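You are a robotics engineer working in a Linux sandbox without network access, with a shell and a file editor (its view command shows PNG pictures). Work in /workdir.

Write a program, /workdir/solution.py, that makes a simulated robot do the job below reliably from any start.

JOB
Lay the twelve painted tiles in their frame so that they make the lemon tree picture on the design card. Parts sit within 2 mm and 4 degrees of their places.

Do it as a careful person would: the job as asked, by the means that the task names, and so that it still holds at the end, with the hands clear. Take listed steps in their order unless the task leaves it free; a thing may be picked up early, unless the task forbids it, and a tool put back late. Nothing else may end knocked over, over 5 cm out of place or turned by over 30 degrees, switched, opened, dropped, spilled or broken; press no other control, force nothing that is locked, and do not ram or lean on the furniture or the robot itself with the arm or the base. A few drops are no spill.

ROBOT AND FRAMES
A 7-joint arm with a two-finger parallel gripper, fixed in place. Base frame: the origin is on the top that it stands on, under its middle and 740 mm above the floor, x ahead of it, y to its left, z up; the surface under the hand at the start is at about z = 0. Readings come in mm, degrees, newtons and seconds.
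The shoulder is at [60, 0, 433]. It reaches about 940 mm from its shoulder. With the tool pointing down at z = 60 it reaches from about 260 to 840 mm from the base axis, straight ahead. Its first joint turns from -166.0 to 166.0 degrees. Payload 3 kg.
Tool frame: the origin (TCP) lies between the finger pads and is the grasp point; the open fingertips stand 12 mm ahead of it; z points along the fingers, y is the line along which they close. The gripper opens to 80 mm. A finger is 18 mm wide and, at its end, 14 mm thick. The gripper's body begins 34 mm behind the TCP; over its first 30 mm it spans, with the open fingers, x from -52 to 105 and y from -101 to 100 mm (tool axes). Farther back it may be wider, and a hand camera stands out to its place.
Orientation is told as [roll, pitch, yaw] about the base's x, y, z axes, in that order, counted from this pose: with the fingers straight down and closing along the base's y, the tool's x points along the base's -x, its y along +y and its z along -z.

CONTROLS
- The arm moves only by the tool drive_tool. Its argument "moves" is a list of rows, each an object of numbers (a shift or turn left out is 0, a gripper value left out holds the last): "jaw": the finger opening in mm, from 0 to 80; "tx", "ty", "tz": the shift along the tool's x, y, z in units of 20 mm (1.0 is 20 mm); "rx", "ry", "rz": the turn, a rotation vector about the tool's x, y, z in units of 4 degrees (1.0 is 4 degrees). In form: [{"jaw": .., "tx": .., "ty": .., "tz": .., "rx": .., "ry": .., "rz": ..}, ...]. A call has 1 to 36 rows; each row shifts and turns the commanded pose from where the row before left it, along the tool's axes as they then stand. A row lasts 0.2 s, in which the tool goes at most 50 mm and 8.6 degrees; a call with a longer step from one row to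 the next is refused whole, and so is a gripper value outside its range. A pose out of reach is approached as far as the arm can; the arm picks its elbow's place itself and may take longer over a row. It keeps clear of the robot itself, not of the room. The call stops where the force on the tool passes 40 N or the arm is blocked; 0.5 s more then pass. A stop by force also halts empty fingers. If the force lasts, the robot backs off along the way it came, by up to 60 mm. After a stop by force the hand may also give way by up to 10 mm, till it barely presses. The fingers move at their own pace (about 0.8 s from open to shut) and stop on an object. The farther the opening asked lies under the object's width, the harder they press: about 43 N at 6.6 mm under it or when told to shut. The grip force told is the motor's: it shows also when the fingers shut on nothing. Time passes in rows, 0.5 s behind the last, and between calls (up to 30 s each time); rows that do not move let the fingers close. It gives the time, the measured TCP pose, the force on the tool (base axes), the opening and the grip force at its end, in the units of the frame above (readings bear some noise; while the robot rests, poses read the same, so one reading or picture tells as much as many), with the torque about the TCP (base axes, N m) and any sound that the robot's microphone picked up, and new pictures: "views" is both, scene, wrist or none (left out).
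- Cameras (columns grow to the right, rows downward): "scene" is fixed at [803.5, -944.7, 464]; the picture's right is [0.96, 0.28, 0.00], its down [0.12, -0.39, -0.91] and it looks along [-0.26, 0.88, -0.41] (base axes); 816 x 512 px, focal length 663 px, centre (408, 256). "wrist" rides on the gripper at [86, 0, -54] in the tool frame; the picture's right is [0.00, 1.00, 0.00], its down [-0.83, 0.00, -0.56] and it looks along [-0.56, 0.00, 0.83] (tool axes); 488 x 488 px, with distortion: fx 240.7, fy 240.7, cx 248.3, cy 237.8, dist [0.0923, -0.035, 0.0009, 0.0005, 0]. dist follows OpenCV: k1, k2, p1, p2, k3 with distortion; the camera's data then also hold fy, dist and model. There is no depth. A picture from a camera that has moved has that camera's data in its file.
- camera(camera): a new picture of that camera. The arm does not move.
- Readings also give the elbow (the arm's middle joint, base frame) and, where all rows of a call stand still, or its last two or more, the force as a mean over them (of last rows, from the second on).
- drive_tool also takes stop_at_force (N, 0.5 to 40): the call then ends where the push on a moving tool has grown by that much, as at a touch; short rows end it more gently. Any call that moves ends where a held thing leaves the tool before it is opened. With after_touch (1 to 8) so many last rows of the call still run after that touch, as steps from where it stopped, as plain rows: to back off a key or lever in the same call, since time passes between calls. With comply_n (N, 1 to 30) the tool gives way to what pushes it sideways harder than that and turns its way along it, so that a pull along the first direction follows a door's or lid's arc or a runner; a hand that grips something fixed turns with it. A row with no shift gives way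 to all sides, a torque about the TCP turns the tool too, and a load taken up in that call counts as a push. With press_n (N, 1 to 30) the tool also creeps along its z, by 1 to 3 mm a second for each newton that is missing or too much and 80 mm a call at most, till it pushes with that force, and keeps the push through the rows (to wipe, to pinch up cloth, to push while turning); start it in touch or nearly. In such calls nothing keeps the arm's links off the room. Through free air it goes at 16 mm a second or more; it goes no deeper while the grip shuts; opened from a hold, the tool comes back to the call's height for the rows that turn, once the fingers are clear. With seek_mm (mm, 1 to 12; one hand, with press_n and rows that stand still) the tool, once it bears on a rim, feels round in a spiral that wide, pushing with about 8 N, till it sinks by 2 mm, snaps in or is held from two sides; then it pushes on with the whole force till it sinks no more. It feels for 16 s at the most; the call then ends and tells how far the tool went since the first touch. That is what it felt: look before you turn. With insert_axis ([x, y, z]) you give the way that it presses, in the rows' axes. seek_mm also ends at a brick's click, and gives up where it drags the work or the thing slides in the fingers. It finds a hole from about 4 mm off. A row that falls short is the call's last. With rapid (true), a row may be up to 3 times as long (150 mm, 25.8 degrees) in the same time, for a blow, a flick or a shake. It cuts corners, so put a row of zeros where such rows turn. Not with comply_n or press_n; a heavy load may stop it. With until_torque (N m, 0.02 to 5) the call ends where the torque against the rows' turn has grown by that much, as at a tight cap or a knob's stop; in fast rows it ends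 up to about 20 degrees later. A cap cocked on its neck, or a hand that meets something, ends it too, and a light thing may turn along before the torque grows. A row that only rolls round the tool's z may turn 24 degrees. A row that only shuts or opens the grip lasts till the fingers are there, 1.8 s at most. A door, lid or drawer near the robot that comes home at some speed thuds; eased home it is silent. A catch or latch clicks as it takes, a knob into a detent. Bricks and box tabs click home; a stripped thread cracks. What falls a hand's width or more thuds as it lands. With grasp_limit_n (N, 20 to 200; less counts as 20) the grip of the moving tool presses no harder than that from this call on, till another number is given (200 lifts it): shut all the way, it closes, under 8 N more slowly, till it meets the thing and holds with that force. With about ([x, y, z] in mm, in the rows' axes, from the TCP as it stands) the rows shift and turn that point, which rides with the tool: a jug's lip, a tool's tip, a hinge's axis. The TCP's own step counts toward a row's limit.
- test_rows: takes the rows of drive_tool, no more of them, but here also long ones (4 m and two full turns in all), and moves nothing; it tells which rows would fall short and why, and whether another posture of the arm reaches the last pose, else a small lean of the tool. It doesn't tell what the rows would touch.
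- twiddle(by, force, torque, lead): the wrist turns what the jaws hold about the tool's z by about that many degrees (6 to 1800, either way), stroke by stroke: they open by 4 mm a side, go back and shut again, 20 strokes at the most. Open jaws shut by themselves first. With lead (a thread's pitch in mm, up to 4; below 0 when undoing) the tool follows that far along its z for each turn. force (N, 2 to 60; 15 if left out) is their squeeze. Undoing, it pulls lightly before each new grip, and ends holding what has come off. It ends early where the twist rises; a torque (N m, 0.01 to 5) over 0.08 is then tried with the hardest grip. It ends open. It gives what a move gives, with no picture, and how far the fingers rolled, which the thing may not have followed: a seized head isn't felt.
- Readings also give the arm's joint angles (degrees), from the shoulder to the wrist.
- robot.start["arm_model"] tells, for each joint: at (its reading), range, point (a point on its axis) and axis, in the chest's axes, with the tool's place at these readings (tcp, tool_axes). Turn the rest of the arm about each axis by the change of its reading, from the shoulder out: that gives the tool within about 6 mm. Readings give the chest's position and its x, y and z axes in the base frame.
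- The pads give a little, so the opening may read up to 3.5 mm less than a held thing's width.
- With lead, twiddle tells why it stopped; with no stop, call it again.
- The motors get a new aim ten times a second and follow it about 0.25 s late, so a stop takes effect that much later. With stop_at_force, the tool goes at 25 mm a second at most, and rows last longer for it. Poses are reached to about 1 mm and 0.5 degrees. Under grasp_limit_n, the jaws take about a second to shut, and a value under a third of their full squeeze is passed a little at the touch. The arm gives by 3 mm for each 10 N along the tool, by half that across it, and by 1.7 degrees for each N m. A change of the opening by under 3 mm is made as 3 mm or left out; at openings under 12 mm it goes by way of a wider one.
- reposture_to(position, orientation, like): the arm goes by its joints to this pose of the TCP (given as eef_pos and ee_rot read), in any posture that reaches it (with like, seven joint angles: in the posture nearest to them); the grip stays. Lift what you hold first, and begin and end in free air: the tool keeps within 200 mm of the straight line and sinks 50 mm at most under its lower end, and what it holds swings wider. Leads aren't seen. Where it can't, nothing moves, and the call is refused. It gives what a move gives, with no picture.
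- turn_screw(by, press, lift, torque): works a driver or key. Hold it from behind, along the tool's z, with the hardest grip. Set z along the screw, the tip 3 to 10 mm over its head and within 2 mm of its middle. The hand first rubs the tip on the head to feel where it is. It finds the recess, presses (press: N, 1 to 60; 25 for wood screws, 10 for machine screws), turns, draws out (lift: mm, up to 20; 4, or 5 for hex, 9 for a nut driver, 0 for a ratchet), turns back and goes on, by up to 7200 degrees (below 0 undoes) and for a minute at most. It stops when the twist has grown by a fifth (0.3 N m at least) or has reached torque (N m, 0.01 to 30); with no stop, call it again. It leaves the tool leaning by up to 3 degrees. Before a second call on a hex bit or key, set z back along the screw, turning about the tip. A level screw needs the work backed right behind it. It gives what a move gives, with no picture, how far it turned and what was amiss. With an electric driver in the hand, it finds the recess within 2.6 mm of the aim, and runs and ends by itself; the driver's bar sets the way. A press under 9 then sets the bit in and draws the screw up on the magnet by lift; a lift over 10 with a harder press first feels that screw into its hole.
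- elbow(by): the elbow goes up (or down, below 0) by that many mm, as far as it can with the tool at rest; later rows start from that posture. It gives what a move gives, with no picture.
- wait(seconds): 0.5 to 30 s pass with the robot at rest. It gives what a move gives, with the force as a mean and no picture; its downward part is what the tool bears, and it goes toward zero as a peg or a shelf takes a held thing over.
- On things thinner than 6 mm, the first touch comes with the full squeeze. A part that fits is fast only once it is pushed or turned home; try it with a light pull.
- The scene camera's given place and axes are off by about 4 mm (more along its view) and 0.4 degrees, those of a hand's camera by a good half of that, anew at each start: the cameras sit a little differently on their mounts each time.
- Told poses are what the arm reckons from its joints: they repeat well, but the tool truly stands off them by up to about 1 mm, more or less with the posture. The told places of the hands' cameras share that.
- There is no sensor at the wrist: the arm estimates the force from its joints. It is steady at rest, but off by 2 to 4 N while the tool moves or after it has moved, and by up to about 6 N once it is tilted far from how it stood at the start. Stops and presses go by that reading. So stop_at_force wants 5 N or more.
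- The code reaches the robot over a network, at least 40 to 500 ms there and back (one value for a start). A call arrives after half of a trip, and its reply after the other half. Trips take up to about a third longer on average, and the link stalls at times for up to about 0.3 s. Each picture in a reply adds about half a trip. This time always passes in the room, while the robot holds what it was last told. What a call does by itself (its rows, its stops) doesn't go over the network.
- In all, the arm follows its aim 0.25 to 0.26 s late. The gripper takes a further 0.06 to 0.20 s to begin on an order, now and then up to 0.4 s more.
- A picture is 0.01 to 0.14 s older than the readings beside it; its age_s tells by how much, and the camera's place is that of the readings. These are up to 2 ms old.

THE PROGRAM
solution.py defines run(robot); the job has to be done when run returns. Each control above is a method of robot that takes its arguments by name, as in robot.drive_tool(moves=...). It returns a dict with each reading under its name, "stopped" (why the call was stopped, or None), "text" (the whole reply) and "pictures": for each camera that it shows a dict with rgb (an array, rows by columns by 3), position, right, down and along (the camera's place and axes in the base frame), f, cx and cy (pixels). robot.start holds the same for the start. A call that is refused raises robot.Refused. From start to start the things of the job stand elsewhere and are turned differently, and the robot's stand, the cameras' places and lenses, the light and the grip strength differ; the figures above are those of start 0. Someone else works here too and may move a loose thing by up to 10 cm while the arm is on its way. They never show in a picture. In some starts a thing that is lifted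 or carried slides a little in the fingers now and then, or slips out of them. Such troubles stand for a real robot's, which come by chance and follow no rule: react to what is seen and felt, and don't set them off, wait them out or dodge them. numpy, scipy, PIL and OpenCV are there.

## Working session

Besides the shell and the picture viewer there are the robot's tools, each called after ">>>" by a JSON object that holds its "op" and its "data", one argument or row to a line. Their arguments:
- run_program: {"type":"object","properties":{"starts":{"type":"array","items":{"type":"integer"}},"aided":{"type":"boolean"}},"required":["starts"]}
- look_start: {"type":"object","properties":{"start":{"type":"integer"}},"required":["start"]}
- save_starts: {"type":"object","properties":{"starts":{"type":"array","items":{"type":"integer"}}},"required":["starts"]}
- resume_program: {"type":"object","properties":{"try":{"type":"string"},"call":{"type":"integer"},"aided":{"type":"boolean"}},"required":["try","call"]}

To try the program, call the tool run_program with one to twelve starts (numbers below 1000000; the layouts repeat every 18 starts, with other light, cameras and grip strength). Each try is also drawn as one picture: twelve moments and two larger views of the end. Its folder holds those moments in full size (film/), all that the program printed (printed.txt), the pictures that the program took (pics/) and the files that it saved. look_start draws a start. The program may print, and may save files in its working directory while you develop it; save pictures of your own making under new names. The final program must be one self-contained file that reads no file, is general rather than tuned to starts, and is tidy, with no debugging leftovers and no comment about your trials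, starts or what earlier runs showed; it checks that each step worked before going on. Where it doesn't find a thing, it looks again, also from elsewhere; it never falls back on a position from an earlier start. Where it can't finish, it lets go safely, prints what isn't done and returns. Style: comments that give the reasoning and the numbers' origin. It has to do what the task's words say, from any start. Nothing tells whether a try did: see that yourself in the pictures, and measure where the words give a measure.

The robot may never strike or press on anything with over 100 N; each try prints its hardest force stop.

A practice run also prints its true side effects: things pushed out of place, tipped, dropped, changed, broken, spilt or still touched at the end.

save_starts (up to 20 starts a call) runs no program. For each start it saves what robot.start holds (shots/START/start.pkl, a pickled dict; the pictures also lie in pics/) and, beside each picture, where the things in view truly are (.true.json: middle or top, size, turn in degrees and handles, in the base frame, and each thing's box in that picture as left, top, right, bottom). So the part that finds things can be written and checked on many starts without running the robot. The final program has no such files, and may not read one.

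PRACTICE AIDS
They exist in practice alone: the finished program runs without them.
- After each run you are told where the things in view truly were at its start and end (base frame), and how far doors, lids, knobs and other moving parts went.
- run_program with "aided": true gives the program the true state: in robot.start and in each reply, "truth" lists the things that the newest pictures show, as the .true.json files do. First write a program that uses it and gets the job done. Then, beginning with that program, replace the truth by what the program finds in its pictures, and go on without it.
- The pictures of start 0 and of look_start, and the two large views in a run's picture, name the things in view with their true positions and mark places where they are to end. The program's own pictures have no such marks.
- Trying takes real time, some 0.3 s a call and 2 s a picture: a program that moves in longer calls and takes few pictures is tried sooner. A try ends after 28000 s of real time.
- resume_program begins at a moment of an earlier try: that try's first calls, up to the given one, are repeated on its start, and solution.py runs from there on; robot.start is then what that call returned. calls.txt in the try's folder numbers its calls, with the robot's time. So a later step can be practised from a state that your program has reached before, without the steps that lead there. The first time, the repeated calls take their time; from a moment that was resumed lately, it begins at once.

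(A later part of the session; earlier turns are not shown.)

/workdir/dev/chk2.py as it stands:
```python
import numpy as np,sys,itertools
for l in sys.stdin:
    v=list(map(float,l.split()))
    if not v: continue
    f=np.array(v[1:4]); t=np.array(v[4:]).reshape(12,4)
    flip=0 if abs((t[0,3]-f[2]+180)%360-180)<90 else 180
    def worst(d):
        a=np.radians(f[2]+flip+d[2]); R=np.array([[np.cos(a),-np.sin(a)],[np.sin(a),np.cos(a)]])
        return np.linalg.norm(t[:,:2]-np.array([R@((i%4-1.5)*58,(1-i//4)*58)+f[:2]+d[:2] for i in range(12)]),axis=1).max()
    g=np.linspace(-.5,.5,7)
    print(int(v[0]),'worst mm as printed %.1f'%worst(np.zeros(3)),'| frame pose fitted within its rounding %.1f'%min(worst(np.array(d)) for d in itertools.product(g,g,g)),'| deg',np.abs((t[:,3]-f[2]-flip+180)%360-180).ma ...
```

```bash
cd /workdir && python3 dev/chk2.py <<'EOF'
84 473 -1 45 370 -21 18 45 412 20 18 45 453 61 18 45 495 101 18 45 411 -63 18 45 453 -21 18 44 494 20 18 45 535 60 18 45 452 -103 19 45 493 -63 19 45 535 -21 19 45 576 19 19 45
85 435 220 69 349 160 18 69 371 215 18 69 391 268 18 69 412 323 18 69 403 139 18 69 425 193 18 68 446 247 18 69 466 302 18 69 457 118 19 68 479 172 19 68 500 227 19 69 521 280 19 69
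86 500 347 -5 582 282 18 175 523 287 18 175 466 291 18 175 408 295 18 176 587 340 18 175 529 344 18 175 471 350 18 175 413 354 18 176 590 398 19 175 533 403 19 175 476 407 19 175 417 412 19 176
87 516 -142 -41 487 -41 18 -41 532 -79 18 -41 576 -117 18 -41 620 -155 18 -41 450 -86 18 -41 493 -123 18 -41 537 -161 18 -41 582 -199 18 -41 412 -129 19 -41 456 -167 19 -41 500 -205 19 -41 544 -243 19 -41
88 467 -85 -45 446 18 18 -45 487 -24 18 -45 528 -64 18 -45 570 -106 18 -45 405 -23 18 -45 446 -65 18 -45 488 -105 18 -45 528 -147 18 -45 364 -64 19 -45 405 -106 19 -45 446 -146 19 -45 487 -187 19 -46
89 452 -113 -131 351 -141 18 50 388 -97 18 50 426 -53 18 49 464 -10 18 49 395 -178 18 49 432 -135 18 49 470 -91 18 49 509 -47 18 49 439 -216 19 49 476 -173 19 49 514 -129 19 49 552 -85 19 49
EOF
cmp solution.py runs/050_start89/solution.py && echo same; cat runs/04[89]_start*/printed.txt runs/050_start*/printed.txt | grep -c "have lost"; grep -l "have lost" runs/04[89]_start*/printed.txt runs/050_start*/printed.txt | wc -l; python3 -m pyflakes solution.py; wc -l solution.py
```

```text
84 worst mm as printed 1.6 | frame pose fitted within its rounding 0.9 | deg 1.0 | z 18.0 19.0
85 worst mm as printed 1.4 | frame pose fitted within its rounding 0.8 | deg 1.0 | z 18.0 19.0
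86 worst mm as printed 1.9 | frame pose fitted within its rounding 1.0 | deg 1.0 | z 18.0 19.0
87 worst mm as printed 1.4 | frame pose fitted within its rounding 0.7 | deg 0.0 | z 18.0 19.0
88 worst mm as printed 0.7 | frame pose fitted within its rounding 0.7 | deg 1.0 | z 18.0 19.0
89 worst mm as printed 1.5 | frame pose fitted within its rounding 0.9 | deg 1.0 | z 18.0 19.0
same
11
7
1879 solution.py
python3.13: No module named pyflakes
```

View /workdir/runs/050_start87/film.png

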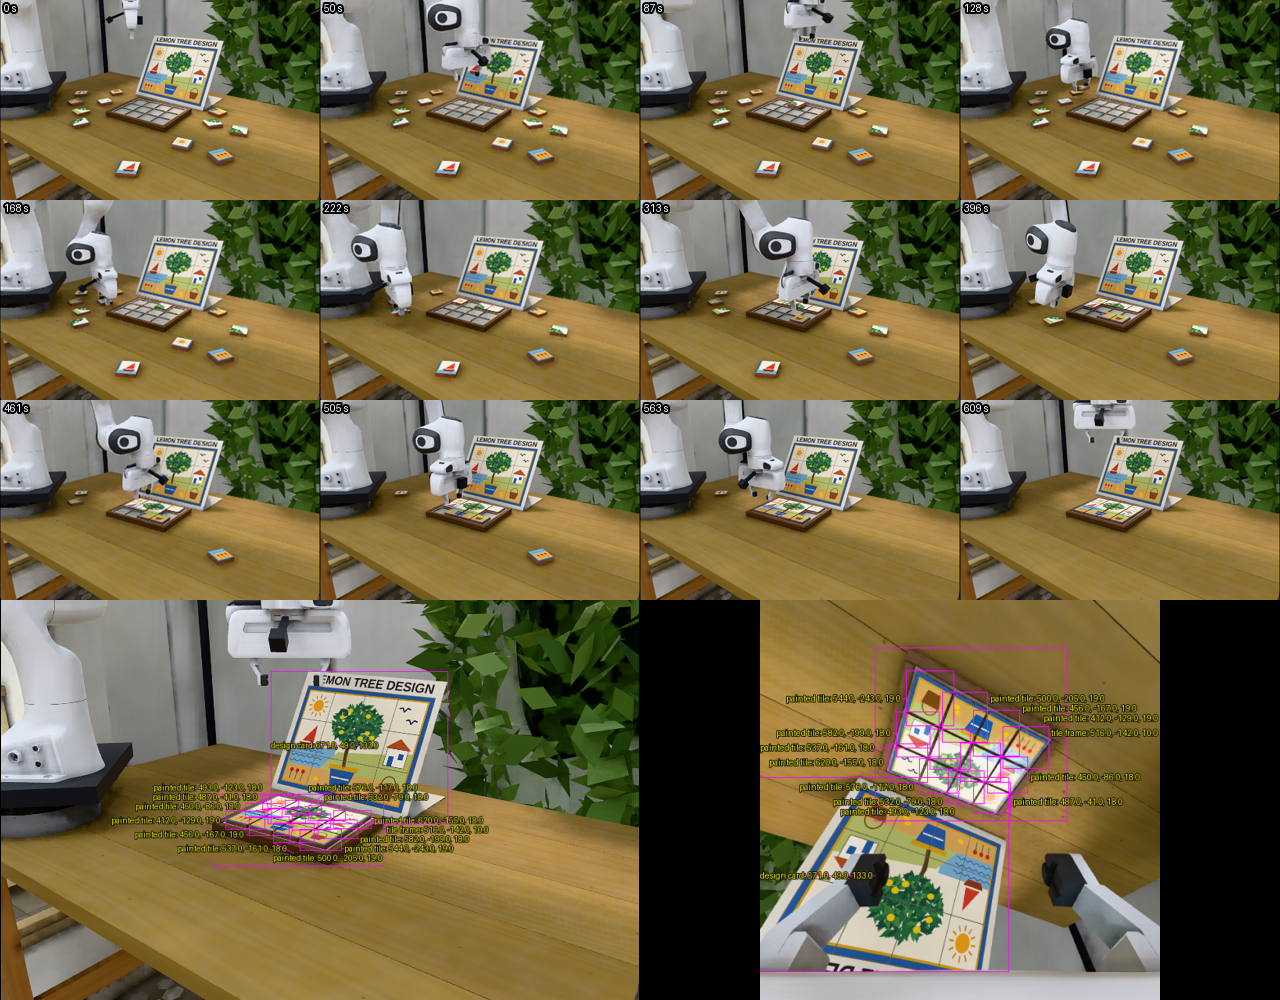

